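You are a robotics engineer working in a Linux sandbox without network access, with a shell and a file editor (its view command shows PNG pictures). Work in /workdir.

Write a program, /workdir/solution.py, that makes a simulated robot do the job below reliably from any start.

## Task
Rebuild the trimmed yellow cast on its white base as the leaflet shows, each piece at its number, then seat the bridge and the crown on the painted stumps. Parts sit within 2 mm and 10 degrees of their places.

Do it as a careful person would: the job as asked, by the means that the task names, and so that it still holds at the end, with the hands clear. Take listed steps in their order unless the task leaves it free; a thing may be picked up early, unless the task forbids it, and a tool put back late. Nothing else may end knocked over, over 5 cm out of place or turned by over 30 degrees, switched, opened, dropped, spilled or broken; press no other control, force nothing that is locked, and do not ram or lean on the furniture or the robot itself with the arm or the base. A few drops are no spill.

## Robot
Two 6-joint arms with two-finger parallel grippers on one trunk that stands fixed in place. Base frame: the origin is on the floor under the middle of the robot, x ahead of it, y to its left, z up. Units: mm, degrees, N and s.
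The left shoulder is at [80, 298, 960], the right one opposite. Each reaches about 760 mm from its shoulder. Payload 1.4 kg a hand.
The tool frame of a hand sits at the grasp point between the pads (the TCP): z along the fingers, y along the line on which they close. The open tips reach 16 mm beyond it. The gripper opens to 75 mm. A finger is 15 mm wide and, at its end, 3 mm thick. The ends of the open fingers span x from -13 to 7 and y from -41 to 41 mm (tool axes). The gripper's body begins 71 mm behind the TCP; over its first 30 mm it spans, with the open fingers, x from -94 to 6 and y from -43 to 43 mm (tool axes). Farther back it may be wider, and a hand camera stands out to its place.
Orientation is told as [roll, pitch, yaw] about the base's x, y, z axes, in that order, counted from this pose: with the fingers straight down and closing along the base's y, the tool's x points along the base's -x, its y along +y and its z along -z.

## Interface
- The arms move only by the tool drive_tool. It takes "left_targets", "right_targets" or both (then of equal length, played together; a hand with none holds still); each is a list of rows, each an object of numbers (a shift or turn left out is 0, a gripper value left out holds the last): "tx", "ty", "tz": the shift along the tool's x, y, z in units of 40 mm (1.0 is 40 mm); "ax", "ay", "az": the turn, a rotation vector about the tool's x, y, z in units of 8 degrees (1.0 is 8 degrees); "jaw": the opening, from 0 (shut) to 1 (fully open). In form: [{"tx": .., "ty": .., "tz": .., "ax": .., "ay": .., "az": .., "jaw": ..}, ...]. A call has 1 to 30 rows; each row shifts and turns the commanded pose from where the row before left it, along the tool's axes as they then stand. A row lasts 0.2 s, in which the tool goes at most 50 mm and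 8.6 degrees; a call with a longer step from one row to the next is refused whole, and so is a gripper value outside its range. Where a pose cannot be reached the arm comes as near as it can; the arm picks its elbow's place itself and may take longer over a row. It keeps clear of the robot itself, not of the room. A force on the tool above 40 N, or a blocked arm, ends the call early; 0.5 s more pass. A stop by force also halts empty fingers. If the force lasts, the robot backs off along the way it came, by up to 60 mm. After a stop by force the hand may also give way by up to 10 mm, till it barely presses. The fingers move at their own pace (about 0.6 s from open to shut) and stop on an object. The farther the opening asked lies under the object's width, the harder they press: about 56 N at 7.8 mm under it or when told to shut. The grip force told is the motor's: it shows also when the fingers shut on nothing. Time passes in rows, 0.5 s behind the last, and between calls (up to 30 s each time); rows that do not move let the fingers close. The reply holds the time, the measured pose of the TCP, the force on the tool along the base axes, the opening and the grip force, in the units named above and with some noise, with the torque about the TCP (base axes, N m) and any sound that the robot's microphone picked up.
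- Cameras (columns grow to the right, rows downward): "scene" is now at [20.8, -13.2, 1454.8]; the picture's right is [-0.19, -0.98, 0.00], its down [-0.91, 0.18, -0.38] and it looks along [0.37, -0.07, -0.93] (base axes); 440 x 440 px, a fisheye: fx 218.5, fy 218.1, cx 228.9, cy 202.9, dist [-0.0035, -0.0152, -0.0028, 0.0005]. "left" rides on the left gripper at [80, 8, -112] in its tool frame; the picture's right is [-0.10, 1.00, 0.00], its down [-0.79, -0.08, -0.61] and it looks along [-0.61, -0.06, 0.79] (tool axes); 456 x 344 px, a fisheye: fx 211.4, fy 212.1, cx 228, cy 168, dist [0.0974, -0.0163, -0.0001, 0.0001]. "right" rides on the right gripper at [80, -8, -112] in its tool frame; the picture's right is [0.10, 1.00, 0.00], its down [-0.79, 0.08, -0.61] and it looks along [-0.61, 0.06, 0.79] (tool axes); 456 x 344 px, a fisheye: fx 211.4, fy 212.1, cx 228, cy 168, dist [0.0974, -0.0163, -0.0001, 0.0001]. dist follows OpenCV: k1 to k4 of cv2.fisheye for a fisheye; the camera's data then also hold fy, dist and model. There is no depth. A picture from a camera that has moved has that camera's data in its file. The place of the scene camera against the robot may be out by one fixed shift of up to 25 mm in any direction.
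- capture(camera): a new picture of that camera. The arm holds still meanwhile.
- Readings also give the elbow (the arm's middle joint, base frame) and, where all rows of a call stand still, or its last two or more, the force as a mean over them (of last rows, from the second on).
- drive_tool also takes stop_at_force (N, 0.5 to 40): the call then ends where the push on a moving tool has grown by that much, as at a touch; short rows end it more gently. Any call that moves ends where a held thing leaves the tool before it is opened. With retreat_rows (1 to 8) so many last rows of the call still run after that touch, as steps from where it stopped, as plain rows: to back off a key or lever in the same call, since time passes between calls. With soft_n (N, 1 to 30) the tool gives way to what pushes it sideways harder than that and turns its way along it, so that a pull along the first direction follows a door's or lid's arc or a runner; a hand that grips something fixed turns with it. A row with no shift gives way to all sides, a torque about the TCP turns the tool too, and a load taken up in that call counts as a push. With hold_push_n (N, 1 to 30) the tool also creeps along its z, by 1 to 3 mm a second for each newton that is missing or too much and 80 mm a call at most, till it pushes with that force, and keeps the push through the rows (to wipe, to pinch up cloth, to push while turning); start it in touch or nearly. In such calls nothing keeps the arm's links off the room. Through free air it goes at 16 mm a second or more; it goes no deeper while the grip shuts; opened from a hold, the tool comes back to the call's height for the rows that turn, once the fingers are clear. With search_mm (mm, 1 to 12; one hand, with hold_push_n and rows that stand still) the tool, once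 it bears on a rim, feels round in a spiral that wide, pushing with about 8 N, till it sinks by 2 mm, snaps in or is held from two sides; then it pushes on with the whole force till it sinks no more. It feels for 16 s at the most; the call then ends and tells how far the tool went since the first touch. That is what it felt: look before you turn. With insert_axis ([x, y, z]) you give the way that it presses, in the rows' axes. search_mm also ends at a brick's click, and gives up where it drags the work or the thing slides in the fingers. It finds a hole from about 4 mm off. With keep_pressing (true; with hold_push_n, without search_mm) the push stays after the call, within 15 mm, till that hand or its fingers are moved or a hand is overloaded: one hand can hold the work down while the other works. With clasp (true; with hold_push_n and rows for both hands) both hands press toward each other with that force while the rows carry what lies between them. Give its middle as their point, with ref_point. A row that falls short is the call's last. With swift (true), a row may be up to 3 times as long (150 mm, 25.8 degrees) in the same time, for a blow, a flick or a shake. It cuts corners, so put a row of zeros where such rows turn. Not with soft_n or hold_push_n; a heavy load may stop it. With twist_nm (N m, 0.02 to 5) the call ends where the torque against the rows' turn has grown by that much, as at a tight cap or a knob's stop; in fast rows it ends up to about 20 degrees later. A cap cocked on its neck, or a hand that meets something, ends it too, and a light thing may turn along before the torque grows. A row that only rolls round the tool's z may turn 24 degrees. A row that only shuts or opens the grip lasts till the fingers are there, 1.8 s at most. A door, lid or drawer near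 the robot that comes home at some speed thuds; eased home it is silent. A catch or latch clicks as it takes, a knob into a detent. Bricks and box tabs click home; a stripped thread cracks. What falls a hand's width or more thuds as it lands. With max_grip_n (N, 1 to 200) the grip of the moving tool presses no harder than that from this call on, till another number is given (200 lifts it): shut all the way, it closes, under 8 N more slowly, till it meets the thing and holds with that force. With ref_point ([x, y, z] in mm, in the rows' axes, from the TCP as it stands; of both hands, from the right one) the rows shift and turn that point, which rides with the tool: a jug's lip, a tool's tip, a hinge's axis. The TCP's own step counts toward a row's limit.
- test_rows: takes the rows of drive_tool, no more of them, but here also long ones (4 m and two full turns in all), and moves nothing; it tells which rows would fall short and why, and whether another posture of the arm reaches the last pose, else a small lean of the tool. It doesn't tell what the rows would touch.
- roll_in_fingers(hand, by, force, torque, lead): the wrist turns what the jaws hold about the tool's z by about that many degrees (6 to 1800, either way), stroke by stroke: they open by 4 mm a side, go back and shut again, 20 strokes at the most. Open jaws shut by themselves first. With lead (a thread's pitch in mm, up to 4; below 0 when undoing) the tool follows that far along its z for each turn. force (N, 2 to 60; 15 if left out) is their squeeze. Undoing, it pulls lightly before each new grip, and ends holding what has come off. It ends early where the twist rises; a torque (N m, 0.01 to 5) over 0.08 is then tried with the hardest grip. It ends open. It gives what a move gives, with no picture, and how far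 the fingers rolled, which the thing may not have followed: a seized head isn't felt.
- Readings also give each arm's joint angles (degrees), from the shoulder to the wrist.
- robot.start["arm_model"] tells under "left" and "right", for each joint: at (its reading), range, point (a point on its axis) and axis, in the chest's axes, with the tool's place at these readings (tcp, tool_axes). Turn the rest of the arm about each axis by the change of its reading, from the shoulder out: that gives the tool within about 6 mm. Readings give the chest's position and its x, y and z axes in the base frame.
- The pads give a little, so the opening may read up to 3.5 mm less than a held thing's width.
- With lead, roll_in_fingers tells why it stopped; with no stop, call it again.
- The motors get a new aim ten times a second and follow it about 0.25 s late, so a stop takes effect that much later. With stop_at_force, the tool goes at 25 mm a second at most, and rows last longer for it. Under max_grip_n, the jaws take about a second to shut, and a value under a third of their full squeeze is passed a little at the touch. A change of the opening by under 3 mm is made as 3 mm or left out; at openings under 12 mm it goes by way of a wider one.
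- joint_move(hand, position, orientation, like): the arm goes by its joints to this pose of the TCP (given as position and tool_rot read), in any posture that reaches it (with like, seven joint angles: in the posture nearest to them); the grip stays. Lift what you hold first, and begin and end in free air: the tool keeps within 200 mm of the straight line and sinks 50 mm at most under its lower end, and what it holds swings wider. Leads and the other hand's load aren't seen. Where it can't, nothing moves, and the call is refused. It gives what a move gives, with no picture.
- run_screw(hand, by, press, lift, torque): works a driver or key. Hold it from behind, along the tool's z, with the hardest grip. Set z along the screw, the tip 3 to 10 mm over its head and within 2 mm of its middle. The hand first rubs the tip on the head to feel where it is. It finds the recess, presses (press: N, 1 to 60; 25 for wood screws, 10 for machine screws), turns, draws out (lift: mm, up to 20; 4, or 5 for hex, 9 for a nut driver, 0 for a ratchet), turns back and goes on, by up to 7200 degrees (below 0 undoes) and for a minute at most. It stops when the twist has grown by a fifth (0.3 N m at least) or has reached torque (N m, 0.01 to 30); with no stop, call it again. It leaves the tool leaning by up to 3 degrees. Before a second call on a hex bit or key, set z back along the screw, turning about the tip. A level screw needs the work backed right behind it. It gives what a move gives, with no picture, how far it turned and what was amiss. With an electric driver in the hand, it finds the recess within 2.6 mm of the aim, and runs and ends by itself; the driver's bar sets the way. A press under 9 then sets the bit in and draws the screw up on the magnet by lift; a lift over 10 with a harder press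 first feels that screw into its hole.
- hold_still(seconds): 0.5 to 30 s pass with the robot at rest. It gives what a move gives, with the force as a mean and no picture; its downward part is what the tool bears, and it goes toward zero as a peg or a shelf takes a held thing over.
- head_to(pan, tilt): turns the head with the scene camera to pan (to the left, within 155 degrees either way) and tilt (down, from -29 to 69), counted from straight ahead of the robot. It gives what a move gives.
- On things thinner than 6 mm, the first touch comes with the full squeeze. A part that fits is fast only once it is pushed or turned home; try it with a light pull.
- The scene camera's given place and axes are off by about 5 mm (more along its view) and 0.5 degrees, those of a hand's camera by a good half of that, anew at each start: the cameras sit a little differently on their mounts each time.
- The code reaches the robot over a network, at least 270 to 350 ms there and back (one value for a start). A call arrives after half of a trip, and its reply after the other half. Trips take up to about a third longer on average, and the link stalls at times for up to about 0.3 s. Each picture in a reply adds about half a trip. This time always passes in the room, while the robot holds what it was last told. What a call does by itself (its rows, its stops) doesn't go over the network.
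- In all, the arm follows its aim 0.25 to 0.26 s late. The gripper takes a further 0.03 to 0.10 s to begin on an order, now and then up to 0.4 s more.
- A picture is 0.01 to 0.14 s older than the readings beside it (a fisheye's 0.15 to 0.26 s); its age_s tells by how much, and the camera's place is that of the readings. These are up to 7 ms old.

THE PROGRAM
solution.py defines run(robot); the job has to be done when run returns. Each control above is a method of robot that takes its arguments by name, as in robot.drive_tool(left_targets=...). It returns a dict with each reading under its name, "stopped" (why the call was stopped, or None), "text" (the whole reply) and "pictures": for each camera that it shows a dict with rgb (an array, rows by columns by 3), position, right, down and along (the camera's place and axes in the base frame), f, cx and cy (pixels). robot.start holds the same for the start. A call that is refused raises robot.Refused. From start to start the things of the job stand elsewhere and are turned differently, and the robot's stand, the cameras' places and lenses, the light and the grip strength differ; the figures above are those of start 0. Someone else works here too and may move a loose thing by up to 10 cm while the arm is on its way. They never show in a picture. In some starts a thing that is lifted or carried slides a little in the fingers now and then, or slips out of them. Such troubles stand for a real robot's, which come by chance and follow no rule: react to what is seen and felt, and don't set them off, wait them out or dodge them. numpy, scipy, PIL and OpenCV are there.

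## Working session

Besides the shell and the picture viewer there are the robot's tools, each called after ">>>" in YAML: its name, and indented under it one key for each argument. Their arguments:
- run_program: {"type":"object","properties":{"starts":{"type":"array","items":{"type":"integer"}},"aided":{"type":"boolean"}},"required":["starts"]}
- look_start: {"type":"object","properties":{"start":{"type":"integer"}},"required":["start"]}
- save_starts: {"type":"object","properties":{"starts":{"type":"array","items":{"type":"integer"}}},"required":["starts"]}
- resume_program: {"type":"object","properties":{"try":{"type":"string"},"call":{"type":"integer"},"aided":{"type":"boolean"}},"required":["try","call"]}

Start 0 reads:
time: 0.0
left_position: [285.1, 271.3, 976.4]
left_tool_rot: [-0.4, -0.2, -0.1]
left_contact_force: [0.3, 0.5, -0.3]
left_ft_torque: [0.05, 0.01, 0.0]
left_width: 75.0
left_grip_force: 0.1
left_joint angles: [5.9, -0.5, 0.0, 105.9, 74.4, 89.6, 5.8]
left_elbow: [77.9, 298.0, 1224.1]
right_position: [265.9, -54.8, 978.0]
right_tool_rot: [0.6, 0.1, 0.3]
right_contact_force: [-0.3, 0.5, 0.4]
right_ft_torque: [-0.04, 0.02, -0.03]
right_width: 75.0
right_grip_force: 0.0
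right_joint angles: [44.2, 16.9, 0.0, 85.6, 77.2, 89.5, 43.9]
right_elbow: [128.9, -232.1, 1213.0]
chest position: [-0.0, -0.1, 960.1]
chest axes: [[1.0, -0.0002, 0.0], [0.0002, 1.0, 0.0], [0.0, 0.0, 1.0]]
head pan, tilt: [-11.2, 67.7]
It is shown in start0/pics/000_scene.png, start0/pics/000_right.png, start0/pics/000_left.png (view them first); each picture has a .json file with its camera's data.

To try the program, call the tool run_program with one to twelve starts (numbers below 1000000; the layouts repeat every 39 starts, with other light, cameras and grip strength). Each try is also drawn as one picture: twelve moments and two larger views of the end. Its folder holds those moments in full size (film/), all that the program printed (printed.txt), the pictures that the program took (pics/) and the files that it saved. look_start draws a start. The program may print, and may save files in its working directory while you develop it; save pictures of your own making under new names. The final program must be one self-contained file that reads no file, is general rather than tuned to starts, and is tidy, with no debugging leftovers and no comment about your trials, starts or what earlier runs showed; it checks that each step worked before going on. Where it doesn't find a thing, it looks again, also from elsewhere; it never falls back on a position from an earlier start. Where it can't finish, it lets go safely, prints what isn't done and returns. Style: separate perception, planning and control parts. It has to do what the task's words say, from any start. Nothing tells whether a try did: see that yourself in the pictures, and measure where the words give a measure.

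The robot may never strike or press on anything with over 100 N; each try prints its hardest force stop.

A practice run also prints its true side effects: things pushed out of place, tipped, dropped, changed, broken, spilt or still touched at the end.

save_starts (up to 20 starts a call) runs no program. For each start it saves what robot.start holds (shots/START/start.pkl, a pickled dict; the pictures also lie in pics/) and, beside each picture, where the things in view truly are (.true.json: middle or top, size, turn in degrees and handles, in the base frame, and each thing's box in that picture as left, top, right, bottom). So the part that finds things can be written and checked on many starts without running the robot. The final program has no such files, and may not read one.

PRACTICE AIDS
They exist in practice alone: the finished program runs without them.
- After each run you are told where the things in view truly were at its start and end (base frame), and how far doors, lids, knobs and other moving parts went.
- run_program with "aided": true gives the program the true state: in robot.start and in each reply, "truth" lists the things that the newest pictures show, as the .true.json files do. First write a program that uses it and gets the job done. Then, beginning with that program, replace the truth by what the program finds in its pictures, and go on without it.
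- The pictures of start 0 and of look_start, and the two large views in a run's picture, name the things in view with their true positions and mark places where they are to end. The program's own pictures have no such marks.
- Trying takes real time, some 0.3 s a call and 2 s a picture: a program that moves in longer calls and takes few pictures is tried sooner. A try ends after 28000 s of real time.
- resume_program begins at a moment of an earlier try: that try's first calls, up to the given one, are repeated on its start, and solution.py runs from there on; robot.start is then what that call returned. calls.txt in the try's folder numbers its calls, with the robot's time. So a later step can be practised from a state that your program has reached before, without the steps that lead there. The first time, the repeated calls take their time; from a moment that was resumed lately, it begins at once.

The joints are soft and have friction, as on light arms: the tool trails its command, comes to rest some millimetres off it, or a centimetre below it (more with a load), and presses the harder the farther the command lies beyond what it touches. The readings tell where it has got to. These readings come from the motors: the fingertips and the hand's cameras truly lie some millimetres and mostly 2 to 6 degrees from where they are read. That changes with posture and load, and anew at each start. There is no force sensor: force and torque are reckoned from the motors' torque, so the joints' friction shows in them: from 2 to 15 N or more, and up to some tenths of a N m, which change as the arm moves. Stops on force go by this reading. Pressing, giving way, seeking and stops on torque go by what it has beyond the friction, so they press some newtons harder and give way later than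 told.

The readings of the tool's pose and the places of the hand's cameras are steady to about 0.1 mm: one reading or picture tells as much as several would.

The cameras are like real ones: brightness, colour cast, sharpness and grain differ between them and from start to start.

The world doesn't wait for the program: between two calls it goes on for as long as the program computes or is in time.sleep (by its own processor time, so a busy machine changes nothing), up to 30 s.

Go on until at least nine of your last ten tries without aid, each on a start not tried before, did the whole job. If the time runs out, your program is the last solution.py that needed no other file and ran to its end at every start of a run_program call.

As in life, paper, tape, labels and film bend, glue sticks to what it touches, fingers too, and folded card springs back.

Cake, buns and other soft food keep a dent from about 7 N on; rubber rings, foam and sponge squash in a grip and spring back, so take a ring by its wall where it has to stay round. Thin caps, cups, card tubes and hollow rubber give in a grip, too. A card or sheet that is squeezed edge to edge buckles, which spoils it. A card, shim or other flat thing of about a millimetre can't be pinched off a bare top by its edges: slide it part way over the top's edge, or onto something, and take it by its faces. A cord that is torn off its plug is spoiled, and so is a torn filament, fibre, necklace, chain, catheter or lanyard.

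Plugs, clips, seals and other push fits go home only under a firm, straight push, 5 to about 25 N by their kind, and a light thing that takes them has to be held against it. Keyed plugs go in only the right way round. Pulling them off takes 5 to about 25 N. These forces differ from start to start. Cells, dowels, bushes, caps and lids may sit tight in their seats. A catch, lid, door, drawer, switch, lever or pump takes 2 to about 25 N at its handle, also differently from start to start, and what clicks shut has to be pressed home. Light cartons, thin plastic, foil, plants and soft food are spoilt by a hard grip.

```bash
cd /workdir; ls -laR . | head -50; for f in start0/pics/*.json; do echo $f; cat $f; echo; done; nproc; free -g; python3 -c "import numpy, scipy, cv2, PIL; print(numpy.__version__, scipy.__version__, cv2.__version__, PIL.__version__)"; pip list 2>/dev/null
```

```text
.:
total 16
drwxr-xr-x  4 agent agent 4096 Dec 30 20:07 .
drwxr-xr-x 22 root  root  4096 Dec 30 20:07 ..
drwxr-xr-x  2 agent agent 4096 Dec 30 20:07 pics
drwxr-xr-x  3 agent agent 4096 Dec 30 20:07 start0

./pics:
total 8
drwxr-xr-x 2 agent agent 4096 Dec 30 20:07 .
drwxr-xr-x 4 agent agent 4096 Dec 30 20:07 ..

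./start0:
total 12
drwxr-xr-x 3 agent agent 4096 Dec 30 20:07 .
drwxr-xr-x 4 agent agent 4096 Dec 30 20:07 ..
drwxr-xr-x 2 agent agent 4096 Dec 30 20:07 pics

./start0/pics:
total 704
drwxr-xr-x 2 agent agent   4096 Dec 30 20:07 .
drwxr-xr-x 3 agent agent   4096 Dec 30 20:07 ..
-rw-r--r-- 1 agent agent    274 Jan  1  1970 000_left.json
-rw-r--r-- 1 agent agent 198196 Jan  1  1970 000_left.png
-rw-r--r-- 1 agent agent    271 Jan  1  1970 000_right.json
-rw-r--r-- 1 agent agent 216681 Jan  1  1970 000_right.png
-rw-r--r-- 1 agent agent    274 Jan  1  1970 000_scene.json
-rw-r--r-- 1 agent agent 280248 Jan  1  1970 000_scene.png
start0/pics/000_left.json
{"position": [204.9, 280.2, 1088.2], "right": [0.0985, 0.9951, -0.0072], "down": [0.7863, -0.0734, 0.6135], "along": [0.6099, -0.066, -0.7897], "f": 211.4, "cx": 228.0, "cy": 168.0, "fy": 212.1, "dist": [0.0974, -0.0163, -0.0001, 0.0001], "model": "fisheye", "age_s": 0.176}
start0/pics/000_right.json
{"position": [186.3, -63.8, 1088.8], "right": [-0.1024, 0.9947, 0.0095], "down": [0.7886, 0.0753, 0.6102], "along": [0.6062, 0.07, -0.7921], "f": 211.4, "cx": 228.0, "cy": 168.0, "fy": 212.1, "dist": [0.0974, -0.0163, -0.0001, 0.0001], "model": "fisheye", "age_s": 0.207}
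start0/pics/000_scene.json
{"position": [20.8, -13.2, 1454.8], "right": [-0.1946, -0.9809, 0.0], "down": [-0.9077, 0.1801, -0.3789], "along": [0.3717, -0.0737, -0.9254], "f": 218.5, "cx": 228.9, "cy": 202.9, "fy": 218.1, "dist": [-0.0035, -0.0152, -0.0028, 0.0005], "model": "fisheye", "age_s": 0.205}
2
               total        used        free      shared  buff/cache   available
Mem:               3           0           3           0           0           3
Swap:              0           0           0
2.3.5 1.16.1 4.12.0 12.3.0
```

View /workdir/start0/pics/000_scene.png

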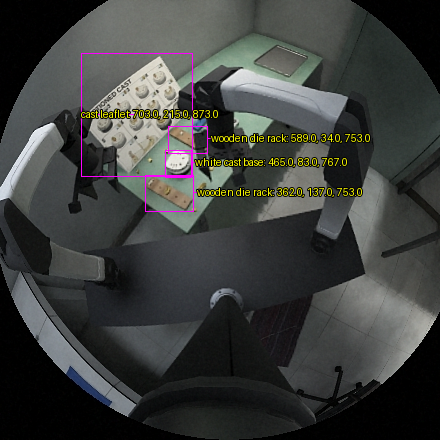

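View /workdir/start0/pics/000_right.png

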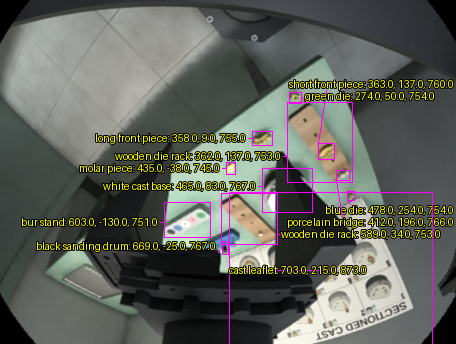

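View /workdir/start0/pics/000_left.png

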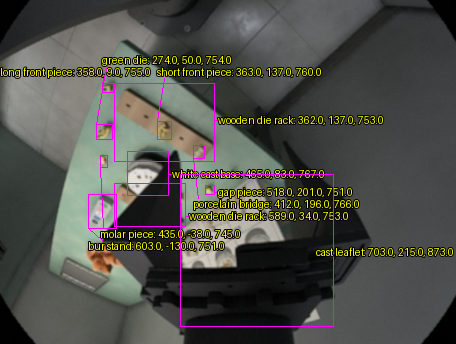

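>>> save_starts:
  starts: [0,1,2,3,4,5,6,7,8,9,10,11,12,13,14,15,16,17,18,19]

```text
shots/0: start.pkl, pics/000_scene.true.json, pics/000_right.true.json, pics/000_left.true.json
shots/1: start.pkl, pics/000_scene.true.json, pics/000_right.true.json, pics/000_left.true.json
shots/2: start.pkl, pics/000_scene.true.json, pics/000_right.true.json, pics/000_left.true.json
shots/3: start.pkl, pics/000_scene.true.json, pics/000_right.true.json, pics/000_left.true.json
shots/4: start.pkl, pics/000_scene.true.json, pics/000_right.true.json, pics/000_left.true.json
shots/5: start.pkl, pics/000_scene.true.json, pics/000_right.true.json, pics/000_left.true.json
shots/6: start.pkl, pics/000_scene.true.json, pics/000_right.true.json, pics/000_left.true.json
shots/7: start.pkl, pics/000_scene.true.json, pics/000_right.true.json, pics/000_left.true.json
shots/8: start.pkl, pics/000_scene.true.json, pics/000_right.true.json, pics/000_left.true.json
shots/9: start.pkl, pics/000_scene.true.json, pics/000_right.true.json, pics/000_left.true.json
shots/10: start.pkl, pics/000_scene.true.json, pics/000_right.true.json, pics/000_left.true.json
shots/11: start.pkl, pics/000_scene.true.json, pics/000_right.true.json, pics/000_left.true.json
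shots/12: start.pkl, pics/000_scene.true.json, pics/000_right.true.json, pics/000_left.true.json
shots/13: start.pkl, pics/000_scene.true.json, pics/000_right.true.json, pics/000_left.true.json
shots/14: start.pkl, pics/000_scene.true.json, pics/000_right.true.json, pics/000_left.true.json
shots/15: start.pkl, pics/000_scene.true.json, pics/000_right.true.json, pics/000_left.true.json
shots/16: start.pkl, pics/000_scene.true.json, pics/000_right.true.json, pics/000_left.true.json
shots/17: start.pkl, pics/000_scene.true.json, pics/000_right.true.json, pics/000_left.true.json
shots/18: start.pkl, pics/000_scene.true.json, pics/000_right.true.json, pics/000_left.true.json
shots/19: start.pkl, pics/000_scene.true.json, pics/000_right.true.json, pics/000_left.true.json
```

>>> look_start:
  start: 1

```text
time: 0.0
left_position: [313.7, 113.2, 978.5]
left_tool_rot: [-0.3, -0.2, -0.2]
left_contact_force: [0.5, 0.0, -0.6]
left_ft_torque: [-0.01, 0.02, 0.03]
left_width: 74.9
left_grip_force: 0.1
left_joint angles: [32.1, 17.2, 0.0, 85.0, 77.5, 89.9, 31.8]
left_elbow: [142.9, 248.0, 1211.9]
right_position: [247.8, -480.1, 976.9]
right_tool_rot: [-0.8, 0.2, -0.2]
right_contact_force: [0.4, -0.5, -0.5]
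right_ft_torque: [-0.03, 0.01, -0.02]
right_width: 74.9
right_grip_force: 0.0
right_joint angles: [-37.4, 4.3, 0.0, 100.9, 74.4, 90.7, -37.3]
right_elbow: [92.0, -324.0, 1223.1]
chest position: [0.0, -0.0, 959.9]
chest axes: [[1.0, -0.0002, 0.0], [0.0002, 1.0, 0.0], [0.0, 0.0, 1.0]]
head pan, tilt: [-6.3, 58.1]
pictures: runs/002_start1/pics/000_scene.png, runs/002_start1/pics/000_right.png, runs/002_start1/pics/000_left.png
```

```bash
cd /workdir; ls shots/0 shots/0/pics; for f in shots/0/pics/*.true.json; do echo $f; cat $f; echo; done; python3 -c "
import pickle
d=pickle.load(open('shots/0/start.pkl','rb'))
for k,v in d.items():
    if k!='pictures': print(k,':',v)
    else:
        for c,p in v.items(): print(c,{a:(b if a!='rgb' else b.shape) for a,b in p.items()})
"
```

```text
shots/0:
pics
start.pkl

shots/0/pics:
000_left.json
000_left.png
000_left.true.json
000_right.json
000_right.png
000_right.true.json
000_scene.json
000_scene.png
000_scene.true.json
shots/0/pics/000_left.true.json
{"time_s": 0.0, "things": [{"name": "white cast base", "centre": [465.0, 83.0, 767.0], "size": [100.0, 100.0, 54.0], "yaw": -34.0, "tilt": 0, "foot_top_z": [740.0, 794.0], "box": [127, 151, 168, 195]}, {"name": "gap piece", "centre": [518.0, 201.0, 751.0], "size": [11.0, 14.0, 22.0], "yaw": -60.0, "tilt": 0, "foot_top_z": [740.0, 762.0], "box": [205, 185, 214, 194]}, {"name": "blue die", "centre": [478.0, 254.0, 754.0], "size": [8.0, 14.0, 28.0], "yaw": 89.0, "tilt": 0, "foot_top_z": [740.0, 768.0]}, {"name": "short front piece", "centre": [363.0, 137.0, 760.0], "size": [31.0, 16.0, 31.0], "yaw": -41.0, "tilt": 0, "foot_top_z": [745.0, 776.0], "box": [157, 121, 171, 139]}, {"name": "long front piece", "centre": [358.0, 9.0, 755.0], "size": [38.0, 18.0, 31.0], "yaw": 125.0, "tilt":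 0, "foot_top_z": [740.0, 771.0], "box": [96, 124, 112, 139]}, {"name": "green die", "centre": [274.0, 50.0, 754.0], "size": [11.0, 14.0, 28.0], "yaw": 173.0, "tilt": 0, "foot_top_z": [740.0, 768.0], "box": [102, 83, 113, 92]}, {"name": "molar piece", "centre": [435.0, -38.0, 745.0], "size": [10.0, 14.0, 31.0], "yaw": 65.0, "tilt": 90, "foot_top_z": [740.0, 750.0], "box": [100, 155, 107, 167]}, {"name": "porcelain bridge", "centre": [412.0, 196.0, 766.0], "size": [28.0, 11.0, 9.0], "yaw": -41.0, "tilt": 0, "foot_top_z": [762.0, 771.0], "box": [193, 145, 204, 158]}, {"name": "wooden die rack", "centre": [362.0, 137.0, 753.0], "size": [48.0, 190.0, 27.0], "yaw": -41.0, "tilt": 0, "foot_top_z": [740.0, 767.0], "box": [114, 83, 214, 161]}, {"name": "wooden die rack", "centre": [589.0, 34.0, 753.0], "size": [48.0, 190.0, 27.0], "yaw": -46.0, "tilt": 0, "foot_top_z": [740.0, 767.0], "box": [114, 183, 185, 226]}, {"name": "bur stand", "centre": [603.0, -130.0, 751.0], "size": [138.0, 40.0, 22.0], "yaw": -45.0, "tilt": 0, "foot_top_z": [740.0, 762.0], "box": [88, 194, 116, 228]}, {"name": "cast leaflet", "centre": [703.0, 215.0, 873.0], "size": [420.0, 193.0, 265.0], "yaw": -45.0, "tilt": 0, "foot_top_z": [740.0, 1005.0], "box": [180, 174, 333, 326]}, {"name": "black sanding drum", "centre": [669.0, -25.0, 767.0], "size": [14.0, 14.0, 48.0], "yaw": -45.0, "tilt": 1, "foot_top_z": [743.0, 791.0]}]}
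shots/0/pics/000_right.true.json
{"time_s": 0.0, "things": [{"name": "white cast base", "centre": [465.0, 83.0, 767.0], "size": [100.0, 100.0, 54.0], "yaw": -34.0, "tilt": 0, "foot_top_z": [740.0, 794.0], "box": [262, 168, 312, 212]}, {"name": "gap piece", "centre": [518.0, 201.0, 751.0], "size": [11.0, 14.0, 22.0], "yaw": -60.0, "tilt": 0, "foot_top_z": [740.0, 762.0]}, {"name": "blue die", "centre": [478.0, 254.0, 754.0], "size": [8.0, 14.0, 28.0], "yaw": 89.0, "tilt": 0, "foot_top_z": [740.0, 768.0], "box": [347, 191, 354, 200]}, {"name": "short front piece", "centre": [363.0, 137.0, 760.0], "size": [31.0, 16.0, 31.0], "yaw": -41.0, "tilt": 0, "foot_top_z": [745.0, 776.0], "box": [318, 143, 334, 159]}, {"name": "long front piece", "centre": [358.0, 9.0, 755.0], "size": [38.0, 18.0, 31.0], "yaw": 125.0, "tilt": 0, "foot_top_z": [740.0, 771.0], "box": [252, 131, 272, 145]}, {"name": "green die", "centre": [274.0, 50.0, 754.0], "size": [11.0, 14.0, 28.0], "yaw": 173.0, "tilt": 0, "foot_top_z": [740.0, 768.0], "box": [289, 92, 301, 103]}, {"name": "molar piece", "centre": [435.0, -38.0, 745.0], "size": [10.0, 14.0, 31.0], "yaw": 65.0, "tilt": 90, "foot_top_z": [740.0, 750.0], "box": [226, 162, 235, 174]}, {"name": "porcelain bridge", "centre": [412.0, 196.0, 766.0], "size": [28.0, 11.0, 9.0], "yaw": -41.0, "tilt": 0, "foot_top_z": [762.0, 771.0], "box": [336, 170, 349, 180]}, {"name": "wooden die rack", "centre": [362.0, 137.0, 753.0], "size": [48.0, 190.0, 27.0], "yaw": -41.0, "tilt": 0, "foot_top_z": [740.0, 767.0], "box": [287, 102, 352, 182]}, {"name": "wooden die rack", "centre": [589.0, 34.0, 753.0], "size": [48.0, 190.0, 27.0], "yaw": -46.0, "tilt": 0, "foot_top_z": [740.0, 767.0], "box": [221, 193, 277, 244]}, {"name": "bur stand", "centre": [603.0, -130.0, 751.0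], "size": [138.0, 40.0, 22.0], "yaw": -45.0, "tilt": 0, "foot_top_z": [740.0, 762.0], "box": [164, 202, 210, 237]}, {"name": "cast leaflet", "centre": [703.0, 215.0, 873.0], "size": [420.0, 193.0, 265.0], "yaw": -45.0, "tilt": 0, "foot_top_z": [740.0, 1005.0], "box": [229, 192, 432, 353]}, {"name": "black sanding drum", "centre": [669.0, -25.0, 767.0], "size": [14.0, 14.0, 48.0], "yaw": -45.0, "tilt": 1, "foot_top_z": [743.0, 791.0], "box": [222, 241, 228, 254]}]}
shots/0/pics/000_scene.true.json
{"time_s": 0.0, "things": [{"name": "white cast base", "centre": [465.0, 83.0, 767.0], "size": [100.0, 100.0, 54.0], "yaw": -34.0, "tilt": 0, "foot_top_z": [740.0, 794.0], "box": [165, 150, 191, 177]}, {"name": "gap piece", "centre": [518.0, 201.0, 751.0], "size": [11.0, 14.0, 22.0], "yaw": -60.0, "tilt": 0, "foot_top_z": [740.0, 762.0]}, {"name": "blue die", "centre": [478.0, 254.0, 754.0], "size": [8.0, 14.0, 28.0], "yaw": 89.0, "tilt": 0, "foot_top_z": [740.0, 768.0]}, {"name": "short front piece", "centre": [363.0, 137.0, 760.0], "size": [31.0, 16.0, 31.0], "yaw": -41.0, "tilt": 0, "foot_top_z": [745.0, 776.0]}, {"name": "long front piece", "centre": [358.0, 9.0, 755.0], "size": [38.0, 18.0, 31.0], "yaw": 125.0, "tilt": 0, "foot_top_z": [740.0, 771.0]}, {"name": "green die", "centre": [274.0, 50.0, 754.0], "size": [11.0, 14.0, 28.0], "yaw": 173.0, "tilt": 0, "foot_top_z": [740.0, 768.0]}, {"name": "molar piece", "centre": [435.0, -38.0, 745.0], "size": [10.0, 14.0, 31.0], "yaw": 65.0, "tilt": 90, "foot_top_z": [740.0, 750.0]}, {"name": "porcelain bridge", "centre": [412.0, 196.0, 766.0], "size": [28.0, 11.0, 9.0], "yaw": -41.0, "tilt": 0, "foot_top_z": [762.0, 771.0]}, {"name": "wooden die rack", "centre": [362.0, 137.0, 753.0], "size": [48.0, 190.0, 27.0], "yaw": -41.0, "tilt":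 0, "foot_top_z": [740.0, 767.0], "box": [145, 175, 193, 211]}, {"name": "wooden die rack", "centre": [589.0, 34.0, 753.0], "size": [48.0, 190.0, 27.0], "yaw": -46.0, "tilt": 0, "foot_top_z": [740.0, 767.0], "box": [168, 126, 207, 153]}, {"name": "bur stand", "centre": [603.0, -130.0, 751.0], "size": [138.0, 40.0, 22.0], "yaw": -45.0, "tilt": 0, "foot_top_z": [740.0, 762.0]}, {"name": "cast leaflet", "centre": [703.0, 215.0, 873.0], "size": [420.0, 193.0, 265.0], "yaw": -45.0, "tilt": 0, "foot_top_z": [740.0, 1005.0], "box": [81, 53, 192, 176]}, {"name": "black sanding drum", "centre": [669.0, -25.0, 767.0], "size": [14.0, 14.0, 48.0], "yaw": -45.0, "tilt": 1, "foot_top_z": [743.0, 791.0]}]}
stopped : None
text : time: 0.0
left_position: [285.1, 271.3, 976.4]
left_tool_rot: [-0.4, -0.2, -0.1]
left_contact_force: [0.3, 0.5, -0.3]
left_ft_torque: [0.05, 0.01, 0.0]
left_width: 75.0
left_grip_force: 0.1
left_joint angles: [5.9, -0.5, 0.0, 105.9, 74.4, 89.6, 5.8]
left_elbow: [77.9, 298.0, 1224.1]
right_position: [265.9, -54.8, 978.0]
right_tool_rot: [0.6, 0.1, 0.3]
right_contact_force: [-0.3, 0.5, 0.4]
right_ft_torque: [-0.04, 0.02, -0.03]
right_width: 75.0
right_grip_force: 0.0
right_joint angles: [44.2, 16.9, 0.0, 85.6, 77.2, 89.5, 43.9]
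right_elbow: [128.9, -232.1, 1213.0]
chest position: [-0.0, -0.1, 960.1]
chest axes: [[1.0, -0.0002, 0.0], [0.0002, 1.0, 0.0], [0.0, 0.0, 1.0]]
head pan, tilt: [-11.2, 67.7]
time : 0.0
left_position : [285.1, 271.3, 976.4]
left_tool_rot : [-0.4, -0.2, -0.1]
left_contact_force : [0.3, 0.5, -0.3]
left_ft_torque : [0.05, 0.01, 0.0]
left_width : 75.0
left_grip_force : 0.1
left_joint angles : [5.9, -0.5, 0.0, 105.9, 74.4, 89.6, 5.8]
left_elbow : [77.9, 298.0, 1224.1]
right_position : [265.9, -54.8, 978.0]
right_tool_rot : [0.6, 0.1, 0.3]
right_contact_force : [-0.3, 0.5, 0.4]
right_ft_torque : [-0.04, 0.02, -0.03]
right_width : 75.0
right_grip_force : 0.0
right_joint angles : [44.2, 16.9, 0.0, 85.6, 77.2, 89.5, 43.9]
right_elbow : [128.9, -232.1, 1213.0]
chest position : [-0.0, -0.1, 960.1]
chest axes : [[1.0, -0.0002, 0.0], [0.0002, 1.0, 0.0], [0.0, 0.0, 1.0]]
head pan, tilt : [-11.2, 67.7]
scene {'position': array([  20.8,  -13.2, 1454.8]), 'right': array([-0.1946, -0.9809,  0.    ]), 'down': array([-0.9077,  0.1801, -0.3789]), 'along': array([ 0.3717, -0.0737, -0.9254]), 'f': 218.5, 'cx': 228.9, 'cy': 202.9, 'fy': 218.1, 'dist': array([-0.0035, -0.0152, -0.0028,  0.0005]), 'model': 'fisheye', 'age_s': 0.205, 'rgb': (440, 440, 3)}
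right {'position': array([ 186.3,  -63.8, 1088.8]), 'right': array([-0.1024,  0.9947,  0.0095]), 'down': array([0.7886, 0.0753, 0.6102]), 'along': array([ 0.6062,  0.07  , -0.7921]), 'f': 211.4, 'cx': 228.0, 'cy': 168.0, 'fy': 212.1, 'dist': array([ 0.0974, -0.0163, -0.0001,  0.0001]), 'model': 'fisheye', 'age_s': 0.207, 'rgb': (344, 456, 3)}
left {'position': array([ 204.9,  280.2, 1088.2]), 'right': array([ 0.0985,  0.9951, -0.0072]), 'down': array([ 0.7863, -0.0734,  0.6135]), 'along': array([ 0.6099, -0.066 , -0.7897]), 'f': 211.4, 'cx': 228.0, 'cy': 168.0, 'fy': 212.1, 'dist': array([ 0.0974, -0.0163, -0.0001,  0.0001]), 'model': 'fisheye', 'age_s': 0.176, 'rgb': (344, 456, 3)}
arm_model : {'left': {'at': [5.86, -0.51, 0.0, 105.89, 74.42, 89.64, 5.8], 'range': [[-148.0, 173.0], [-88.0, 118.0], [0.0, 0.0], [2.0, 175.0], [-88.0, 88.0], [2.0, 178.0], [-118.0, 118.0]], 'point': [[60.0, 300.0, -40.9], [79.9, 297.9, 0.0], [79.9, 297.9, 0.0], [77.6, 298.2, 264.0], [328.4, 272.5, 256.8], [367.9, 268.4, 183.0], [328.7, 272.2, 147.5]], 'axis': [[0.0, 0.0, -1.0], [0.102, 0.9948, 0.0], [0.0, 0.0, 0.0], [0.102, 0.9948, 0.0], [0.102, 0.9948, 0.0], [0.9948, -0.102, 0.0034], [-0.0028, 0.0066, 1.0]], 'slides': [False, False, False, False, False, False, False], 'tcp': [285.1, 271.4, 16.4], 'tool_axes': [[-1.0, 0.0009, -0.0028], [0.0009, 1.0, -0.0066], [0.0028, -0.0066, -1.0]]}, 'right': {'at': [44.25, 16.9, 0.0, 85.58, 77.19, 89.53, 43.94], 'range': [[-148.0, 173.0], [-88.0, 118.0], [0.0, 0.0], [2.0, 175.0], [-88.0, 88.0], [2.0, 178.0], [-118.0, 118.0]], 'point': [[60.0, -300.0, -40.9], [74.3, -286.0, 0.0], [74.3, -286.0, 0.0], [129.3, -232.5, 252.6], [309.9, -56.5, 258.2], [338.5, -28.7, 184.5], [310.2, -55.9, 148.9]], 'axis': [[0.0, 0.0, 1.0], [-0.6978, 0.7163, 0.0], [0.0, 0.0, 0.0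], [-0.6978, 0.7163, 0.0], [-0.6978, 0.7163, 0.0], [-0.7163, -0.6978, -0.0057], [-0.0017, 0.0099, -1.0]], 'slides': [False, False, False, False, False, False, False], 'tcp': [266.0, -54.8, 18.0], 'tool_axes': [[-1.0, -0.0054, 0.0016], [-0.0054, 0.9999, 0.0099], [-0.0017, 0.0099, -1.0]]}}
```

View /workdir/runs/002_start1/pics/000_scene.png

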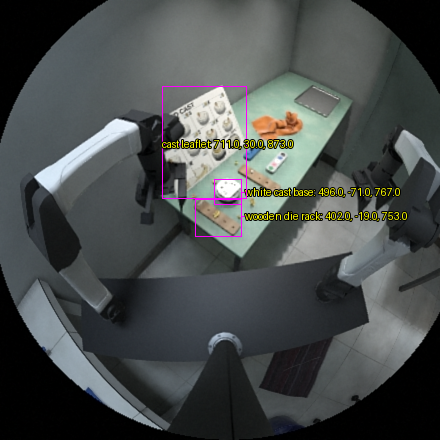

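```bash
cd /workdir; mkdir -p dev; cat > dev/tab.py <<'E'
import json,sys,glob
for s in sys.argv[1:]:
    th={}
    for c in ['scene','left','right']:
        d=json.load(open(f'shots/{s}/pics/000_{c}.true.json'))
        for t in d['things']:
            th[(t['name'],tuple(t['centre']))]=t
    print('start',s)
    for k,t in th.items():
        print('   %-22s'%t['name'],t['centre'],t['size'],t['yaw'],t['tilt'],t['foot_top_z'],{a:b for a,b in t.items() if a not in('name','centre','size','yaw','tilt','foot_top_z','box')})
E
python3 dev/tab.py 0 1 2 3 4 5 6 7
```

```text
start 0
   white cast base        [465.0, 83.0, 767.0] [100.0, 100.0, 54.0] -34.0 0 [740.0, 794.0] {}
   gap piece              [518.0, 201.0, 751.0] [11.0, 14.0, 22.0] -60.0 0 [740.0, 762.0] {}
   blue die               [478.0, 254.0, 754.0] [8.0, 14.0, 28.0] 89.0 0 [740.0, 768.0] {}
   short front piece      [363.0, 137.0, 760.0] [31.0, 16.0, 31.0] -41.0 0 [745.0, 776.0] {}
   long front piece       [358.0, 9.0, 755.0] [38.0, 18.0, 31.0] 125.0 0 [740.0, 771.0] {}
   green die              [274.0, 50.0, 754.0] [11.0, 14.0, 28.0] 173.0 0 [740.0, 768.0] {}
   molar piece            [435.0, -38.0, 745.0] [10.0, 14.0, 31.0] 65.0 90 [740.0, 750.0] {}
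   porcelain bridge       [412.0, 196.0, 766.0] [28.0, 11.0, 9.0] -41.0 0 [762.0, 771.0] {}
   wooden die rack        [362.0, 137.0, 753.0] [48.0, 190.0, 27.0] -41.0 0 [740.0, 767.0] {}
   wooden die rack        [589.0, 34.0, 753.0] [48.0, 190.0, 27.0] -46.0 0 [740.0, 767.0] {}
   bur stand              [603.0, -130.0, 751.0] [138.0, 40.0, 22.0] -45.0 0 [740.0, 762.0] {}
   cast leaflet           [703.0, 215.0, 873.0] [420.0, 193.0, 265.0] -45.0 0 [740.0, 1005.0] {}
   black sanding drum     [669.0, -25.0, 767.0] [14.0, 14.0, 48.0] -45.0 1 [743.0, 791.0] {}
start 1
   white cast base        [496.0, -71.0, 767.0] [100.0, 100.0, 54.0] 134.0 0 [740.0, 794.0] {}
   red die                [491.0, 61.0, 754.0] [10.0, 14.0, 28.0] -30.0 0 [740.0, 768.0] {}
   blue die               [387.0, -99.0, 754.0] [8.0, 14.0, 28.0] 139.0 0 [740.0, 768.0] {}
   short front piece      [403.0, -18.0, 760.0] [31.0, 16.0, 31.0] -44.0 0 [745.0, 776.0] {}
   long front piece       [446.0, -159.0, 755.0] [38.0, 18.0, 31.0] 2.0 0 [740.0, 771.0] {}
   molar piece            [498.0, -192.0, 745.0] [10.0, 14.0, 31.0] -9.0 90 [740.0, 750.0] {}
   porcelain bridge       [455.0, 37.0, 766.0] [28.0, 11.0, 9.0] -44.0 0 [762.0, 771.0] {}
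   wooden die rack        [402.0, -19.0, 753.0] [48.0, 190.0, 27.0] -44.0 0 [740.0, 767.0] {}
   cast leaflet           [711.0, 30.0, 873.0] [420.0, 193.0, 265.0] -48.0 0 [740.0, 1005.0] {}
start 2
   white cast base        [425.0, 16.0, 767.0] [100.0, 100.0, 54.0] -45.0 0 [740.0, 794.0] {}
   red die                [483.0, 77.0, 754.0] [10.0, 14.0, 28.0] -148.0 0 [740.0, 768.0] {}
   gap piece              [260.0, -79.0, 751.0] [11.0, 14.0, 22.0] 46.0 0 [740.0, 762.0] {}
   blue die               [473.0, -78.0, 754.0] [8.0, 14.0, 28.0] -23.0 0 [740.0, 768.0] {}
   short front piece      [359.0, -52.0, 755.0] [31.0, 16.0, 31.0] 0.0 0 [740.0, 771.0] {}
   long front piece       [394.0, -220.0, 755.0] [38.0, 18.0, 31.0] -76.0 0 [740.0, 771.0] {}
   green die              [270.0, 69.0, 754.0] [11.0, 14.0, 28.0] -50.0 0 [740.0, 768.0] {}
   molar piece            [334.0, -16.0, 745.0] [10.0, 14.0, 31.0] -46.0 90 [740.0, 750.0] {}
   porcelain bridge       [375.0, 94.0, 766.0] [28.0, 11.0, 9.0] -45.0 0 [762.0, 771.0] {}
   wooden die rack        [322.0, 39.0, 753.0] [48.0, 190.0, 27.0] -45.0 0 [740.0, 767.0] {}
   wooden die rack        [491.0, -131.0, 753.0] [48.0, 190.0, 27.0] -45.0 0 [740.0, 767.0] {}
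   bur stand              [568.0, -235.0, 751.0] [138.0, 40.0, 22.0] -45.0 0 [740.0, 762.0] {}
   black sanding drum     [634.0, -131.0, 767.0] [14.0, 14.0, 48.0] -45.0 1 [743.0, 791.0] {}
   cast leaflet           [649.0, 126.0, 873.0] [420.0, 193.0, 265.0] -50.0 0 [740.0, 1005.0] {}
   blue drying rack       [653.0, -151.0, 749.0] [134.0, 36.0, 18.0] -45.0 0 [740.0, 758.0] {}
start 3
   white cast base        [523.0, -7.0, 767.0] [100.0, 100.0, 54.0] -33.0 0 [740.0, 794.0] {}
   red die                [434.0, -69.0, 754.0] [10.0, 14.0, 28.0] 40.0 0 [740.0, 768.0] {}
   gap piece              [437.0, 139.0, 751.0] [11.0, 14.0, 22.0] 88.0 0 [740.0, 762.0] {}
   blue die               [561.0, 119.0, 754.0] [8.0, 14.0, 28.0] 128.0 0 [740.0, 768.0] {}
   short front piece      [389.0, 17.0, 760.0] [31.0, 16.0, 31.0] -48.0 0 [745.0, 776.0] {}
   long front piece       [544.0, -248.0, 755.0] [38.0, 18.0, 31.0] 126.0 0 [740.0, 771.0] {}
   green die              [501.0, -160.0, 754.0] [11.0, 14.0, 28.0] 145.0 0 [740.0, 768.0] {}
   porcelain bridge       [444.0, 69.0, 766.0] [28.0, 11.0, 9.0] -48.0 0 [762.0, 771.0] {}
   wooden die rack        [388.0, 17.0, 753.0] [48.0, 190.0, 27.0] -48.0 0 [740.0, 767.0] {}
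   wooden die rack        [600.0, -82.0, 753.0] [48.0, 190.0, 27.0] -42.0 0 [740.0, 767.0] {}
   cast leaflet           [726.0, 145.0, 873.0] [420.0, 193.0, 265.0] -44.0 0 [740.0, 1005.0] {}
start 4
   white cast base        [463.0, 97.0, 767.0] [100.0, 100.0, 54.0] -54.0 0 [740.0, 794.0] {}
   red die                [631.0, 73.0, 754.0] [10.0, 14.0, 28.0] -141.0 0 [740.0, 768.0] {}
   gap piece              [580.0, 115.0, 751.0] [11.0, 14.0, 22.0] -67.0 0 [740.0, 762.0] {}
   short front piece      [364.0, 153.0, 760.0] [31.0, 16.0, 31.0] -43.0 0 [745.0, 776.0] {}
   long front piece       [509.0, -133.0, 755.0] [38.0, 18.0, 31.0] -120.0 0 [740.0, 771.0] {}
   green die              [328.0, 43.0, 754.0] [11.0, 14.0, 28.0] 167.0 0 [740.0, 768.0] {}
   molar piece            [557.0, -181.0, 745.0] [10.0, 14.0, 31.0] -16.0 90 [740.0, 750.0] {}
   porcelain bridge       [414.0, 210.0, 766.0] [28.0, 11.0, 9.0] -43.0 0 [762.0, 771.0] {}
   wooden die rack        [363.0, 152.0, 753.0] [48.0, 190.0, 27.0] -43.0 0 [740.0, 767.0] {}
   cast leaflet           [671.0, 234.0, 873.0] [420.0, 193.0, 265.0] -38.0 0 [740.0, 1005.0] {}
   wooden die rack        [528.0, -25.0, 753.0] [48.0, 190.0, 27.0] -50.0 0 [740.0, 767.0] {}
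start 5
   white cast base        [467.0, 113.0, 767.0] [100.0, 100.0, 54.0] -132.0 0 [740.0, 794.0] {}
   red die                [252.0, 52.0, 754.0] [10.0, 14.0, 28.0] -119.0 0 [740.0, 768.0] {}
   gap piece              [420.0, 264.0, 751.0] [11.0, 14.0, 22.0] 113.0 0 [740.0, 762.0] {}
   blue die               [467.0, 228.0, 754.0] [8.0, 14.0, 28.0] 32.0 0 [740.0, 768.0] {}
   short front piece      [358.0, 145.0, 760.0] [31.0, 16.0, 31.0] -45.0 0 [745.0, 776.0] {}
   long front piece       [535.0, -156.0, 755.0] [38.0, 18.0, 31.0] 154.0 0 [740.0, 771.0] {}
   green die              [378.0, 60.0, 754.0] [11.0, 14.0, 28.0] 174.0 0 [740.0, 768.0] {}
   molar piece            [447.0, 14.0, 745.0] [10.0, 14.0, 31.0] 144.0 90 [740.0, 750.0] {}
   porcelain bridge       [410.0, 200.0, 766.0] [28.0, 11.0, 9.0] -45.0 0 [762.0, 771.0] {}
   wooden die rack        [357.0, 145.0, 753.0] [48.0, 190.0, 27.0] -45.0 0 [740.0, 767.0] {}
   cast leaflet           [707.0, 167.0, 873.0] [420.0, 193.0, 265.0] -44.0 0 [740.0, 1005.0] {}
start 6
   white cast base        [459.0, 69.0, 767.0] [100.0, 100.0, 54.0] -67.0 0 [740.0, 794.0] {}
   red die                [359.0, -29.0, 754.0] [10.0, 14.0, 28.0] -117.0 0 [740.0, 768.0] {}
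   gap piece              [529.0, 126.0, 751.0] [11.0, 14.0, 22.0] -64.0 0 [740.0, 762.0] {}
   blue die               [356.0, -81.0, 754.0] [8.0, 14.0, 28.0] 126.0 0 [740.0, 768.0] {}
   short front piece      [325.0, 129.0, 760.0] [31.0, 16.0, 31.0] -49.0 0 [745.0, 776.0] {}
   long front piece       [518.0, -203.0, 755.0] [38.0, 18.0, 31.0] 121.0 0 [740.0, 771.0] {}
   green die              [337.0, 11.0, 754.0] [11.0, 14.0, 28.0] -69.0 0 [740.0, 768.0] {}
   molar piece            [391.0, -111.0, 745.0] [10.0, 14.0, 31.0] -57.0 90 [740.0, 750.0] {}
   porcelain bridge       [382.0, 180.0, 766.0] [28.0, 11.0, 9.0] -49.0 0 [762.0, 771.0] {}
   wooden die rack        [325.0, 129.0, 753.0] [48.0, 190.0, 27.0] -49.0 0 [740.0, 767.0] {}
   cast leaflet           [672.0, 192.0, 873.0] [420.0, 193.0, 265.0] -45.0 0 [740.0, 1005.0] {}
   wooden die rack        [551.0, -6.0, 753.0] [48.0, 190.0, 27.0] -50.0 0 [740.0, 767.0] {}
   bur stand              [568.0, -165.0, 751.0] [138.0, 40.0, 22.0] -45.0 0 [740.0, 762.0] {}
start 7
   white cast base        [542.0, 2.0, 767.0] [100.0, 100.0, 54.0] -66.0 0 [740.0, 794.0] {}
   red die                [504.0, -100.0, 754.0] [10.0, 14.0, 28.0] -145.0 0 [740.0, 768.0] {}
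   gap piece              [504.0, 111.0, 751.0] [11.0, 14.0, 22.0] 125.0 0 [740.0, 762.0] {}
   blue die               [454.0, -101.0, 754.0] [8.0, 14.0, 28.0] -40.0 0 [740.0, 768.0] {}
   short front piece      [415.0, 29.0, 760.0] [31.0, 16.0, 31.0] -46.0 0 [745.0, 776.0] {}
   long front piece       [482.0, -177.0, 755.0] [38.0, 18.0, 31.0] 9.0 0 [740.0, 771.0] {}
   green die              [357.0, 71.0, 754.0] [11.0, 14.0, 28.0] 118.0 0 [740.0, 768.0] {}
   molar piece            [555.0, -258.0, 745.0] [10.0, 14.0, 31.0] -115.0 90 [740.0, 750.0] {}
   porcelain bridge       [469.0, 83.0, 766.0] [28.0, 11.0, 9.0] -46.0 0 [762.0, 771.0] {}
   wooden die rack        [415.0, 29.0, 753.0] [48.0, 190.0, 27.0] -46.0 0 [740.0, 767.0] {}
```

```bash
cd /workdir; python3 -c "
import pickle,cv2,numpy as np
ims=[]
for s in range(6):
    d=pickle.load(open(f'shots/{s}/start.pkl','rb'))
    ims.append(d['pictures']['scene']['rgb'])
im=np.vstack([np.hstack(ims[:3]),np.hstack(ims[3:])])
cv2.imwrite('dev/a.png',cv2.resize(im,None,fx=1.4,fy=1.4,interpolation=cv2.INTER_CUBIC)[...,::-1])
"
```

```text
(no output)
```

View /workdir/dev/a.png

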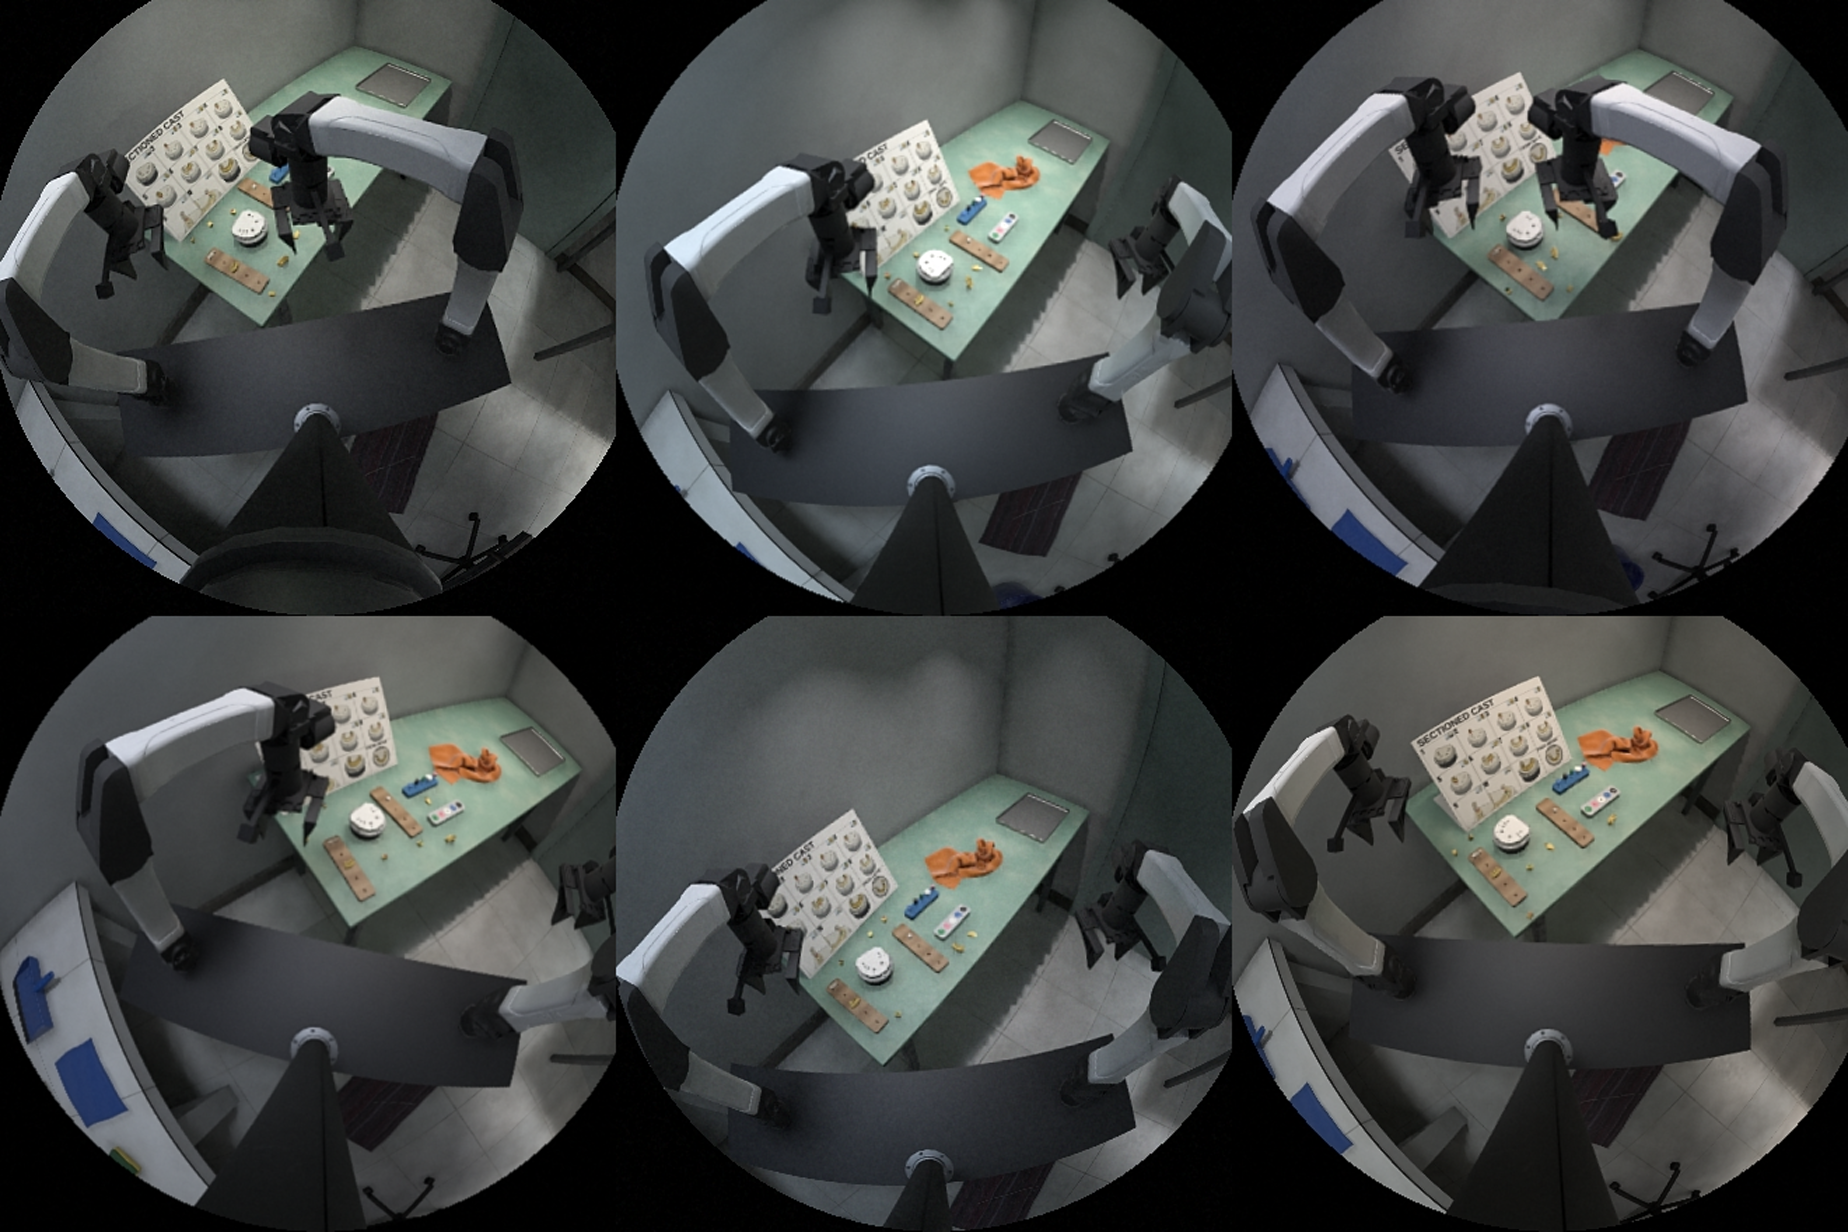

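```bash
cd /workdir; cat > dev/lib0.py <<'E'
import numpy as np, pickle, time
from scipy.spatial.transform import Rotation as Rot
R0=np.diag([-1.,1.,-1.])
def rpy2R(r): return Rot.from_euler('xyz',r,degrees=True).as_matrix()@R0
def R2rpy(R): return Rot.from_matrix(R@R0.T).as_euler('xyz',degrees=True)
def pose(rep,h): return np.array(rep[h+'_position'],float), rpy2R(rep[h+'_tool_rot'])
def rows_to(p0,Ra,p1,Rb,step=40.,astep=8.,jaw=None,minrows=1):
    rv=Rot.from_matrix(Ra.T@Rb).as_rotvec()
    n=max(minrows,int(np.ceil(np.linalg.norm(p1-p0)/step)),int(np.ceil(np.degrees(np.linalg.norm(rv))/astep)))
    rows=[];R=Ra
    for i in range(n):
        d=R.T@(p1-p0)/n/40
        a=np.degrees(rv)/n/8
        r=dict(tx=float(d[0]),ty=float(d[1]),tz=float(d[2]),ax=float(a[0]),ay=float(a[1]),az=float(a[2]))
        if jaw is not None: r['jaw']=jaw
        rows.append(r)
        R=R@Rot.from_rotvec(rv/n).as_matrix()
    return rows
E
cat dev/lib0.py > solution.py; cat >> solution.py <<'E'
def run(robot):
    s=robot.start
    print(s.keys()); print(s.get('truth'))
    print([a for a in dir(robot) if not a.startswith('_')])
    p,R=pose(s,'left')
    def go(h,p0,Ra,p1,Rb,**k):
        rows=rows_to(p0,Ra,p1,Rb,**k)
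        t=time.time()
        rep=robot.drive_tool(**{h+'_targets':rows})
        print('cmd',p1.round(1),R2rpy(Rb).round(1),'real',round(time.time()-t,2))
        print(rep['text']); print(rep.keys(), rep['pictures'].keys())
        return rep
    p1=p+[0,0,-20]
    rep=go('left',p,R,p1,R)
    for i in range(3):
        rep=go('left',p1,R,p1,R)
    p2=p1+[30,0,0]
    rep=go('left',p1,R,p2,R)
    rep=go('left',p2,R,p1,R)
    rep=robot.hold_still(seconds=1); print(rep['text'])
    t=time.time();rep=robot.capture(camera='left'); print(rep['text'],rep.keys(),time.time()-t)
    rep=robot.test_rows(left_targets=[dict(tx=-20)]); print(rep)
E
```

```text
(no output)
```

>>> run_program:
  starts: [5]
  aided: true

```text
start 5: the program ran to its end; ended at 9 s after 9 calls; force stops 0; side effects: none; picture: runs/003_start5/film.png
truly, at the start (base frame, mm): white cast base middle [467.0, 113.0, 767.0], turned -132.0 degrees; red die middle [252.0, 52.0, 754.0], turned -119.0 degrees; gap piece middle [420.0, 264.0, 751.0], turned 113.0 degrees; blue die middle [467.0, 228.0, 754.0], turned 32.0 degrees; short front piece middle [358.0, 145.0, 760.0], turned -45.0 degrees; long front piece middle [535.0, -156.0, 755.0], turned 154.0 degrees; green die middle [378.0, 60.0, 754.0], turned 174.0 degrees; molar piece middle [447.0, 14.0, 745.0], turned 144.0 degrees; porcelain bridge middle [410.0, 200.0, 766.0], turned -45.0 degrees; wooden die rack middle [357.0, 145.0, 753.0], turned -45.0 degrees; cast leaflet middle [707.0, 167.0, 873.0], turned -44.0 degrees
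truly, at the end (base frame, mm): white cast base middle [467.0, 113.0, 767.0], turned -132.0 degrees; red die middle [252.0, 52.0, 754.0], turned -119.0 degrees; gap piece middle [420.0, 264.0, 751.0], turned 113.0 degrees; blue die middle [467.0, 228.0, 754.0], turned 32.0 degrees; short front piece middle [358.0, 145.0, 760.0], turned -45.0 degrees; long front piece middle [535.0, -156.0, 755.0], turned 154.0 degrees; green die middle [378.0, 60.0, 754.0], turned 174.0 degrees; molar piece middle [447.0, 14.0, 745.0], turned 144.0 degrees; porcelain bridge middle [410.0, 200.0, 766.0], turned -45.0 degrees; wooden die rack middle [357.0, 145.0, 753.0], turned -45.0 degrees; cast leaflet middle [707.0, 167.0, 873.0], turned -44.0 degrees
osition: [306.7, -385.8, 974.9]
right_tool_rot: [-0.6, 0.1, -0.3]
right_contact_force: [0.6, -0.4, 0.0]
right_mean force: [-0.04, 0.11, 0.14]
right_ft_torque: [0.0, 0.01, 0.0]
right_width: 75.0
right_grip_force: 0.0
right_joint angles: [-16.1, 6.8, 0.0, 98.6, 74.6, 90.6, -15.9]
right_elbow: [109.1, -314.1, 1222.1]
chest position: [0.1, -0.2, 960.0]
chest axes: [[1.0, 0.0, 0.0], [0.0, 1.0, 0.0], [0.0, 0.0, 1.0]]
head pan, tilt: [1.7, 68.8]
taken dict_keys(['stopped', 'text', 'taken', 'truth', 'pictures']) 0.9149105548858643
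{'stopped': None, 'text': 'left hand would fall short: row 1 (row 1: joint 4 at its end (1 is at the shoulder); short by 660.0 mm and 0.0 degrees; no clear posture reaches the last pose from here)', 'left hand would fall short': 'row 1 (row 1: joint 4 at its end (1 is at the shoulder); short by 660.0 mm and 0.0 degrees; no clear posture reaches the last pose from here)', 'truth': [{'name': 'white cast base', 'centre': [467.0, 113.0, 767.0], 'size': [100.0, 100.0, 54.0], 'yaw': -132.0, 'tilt': 0, 'foot_top_z': [740.0, 794.0]}, {'name': 'red die', 'centre': [252.0, 52.0, 754.0], 'size': [10.0, 14.0, 28.0], 'yaw': -119.0, 'tilt': 0, 'foot_top_z': [740.0, 768.0]}, {'name': 'gap piece', 'centre': [420.0, 264.0, 751.0], 'size': [11.0, 14.0, 22.0], 'yaw': 113.0, 'tilt': 0, 'foot_top_z': [740.0, 762.0]}, {'name': 'blue die', 'centre': [467.0, 228.0, 754.0], 'size': [8.0, 14.0, 28.0], 'yaw': 32.0, 'tilt': 0, 'foot_top_z': [740.0, 768.0]}, {'name': 'short front piece', 'centre': [358.0, 145.0, 760.0], 'size': [31.0, 16.0, 31.0], 'yaw': -45.0, 'tilt': 0, 'foot_top_z': [745.0, 776.0]}, {'name': 'long front piece', 'centre': [535.0, -156.0, 755.0], 'size': [38.0, 18.0, 31.0], 'yaw': 154.0, 'tilt': 0, 'foot_top_z': [740.0, 771.0]}, {'name': 'green die', 'centre': [378.0, 60.0, 754.0], 'size': [11.0, 14.0, 28.0], 'yaw': 174.0, 'tilt': 0, 'foot_top_z': [740.0, 768.0]}, {'name': 'molar piece', 'centre': [447.0, 14.0, 745.0], 'size': [10.0, 14.0, 31.0], 'yaw': 144.0, 'tilt': 90, 'foot_top_z': [740.0, 750.0]}, {'name': 'porcelain bridge', 'centre': [410.0, 200.0, 766.0], 'size': [28.0, 11.0, 9.0], 'yaw': -45.0, 'tilt': 0, 'foot_top_z': [762.0, 771.0]}, {'name': 'wooden die rack', 'centre': [357.0, 145.0, 753.0], 'size': [48.0, 190.0, 27.0], 'yaw': -45.0, 'tilt': 0, 'foot_top_z': [740.0, 767.0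]}, {'name': 'cast leaflet', 'centre': [707.0, 167.0, 873.0], 'size': [420.0, 193.0, 265.0], 'yaw': -44.0, 'tilt': 0, 'foot_top_z': [740.0, 1005.0]}], 'pictures': {}}
```

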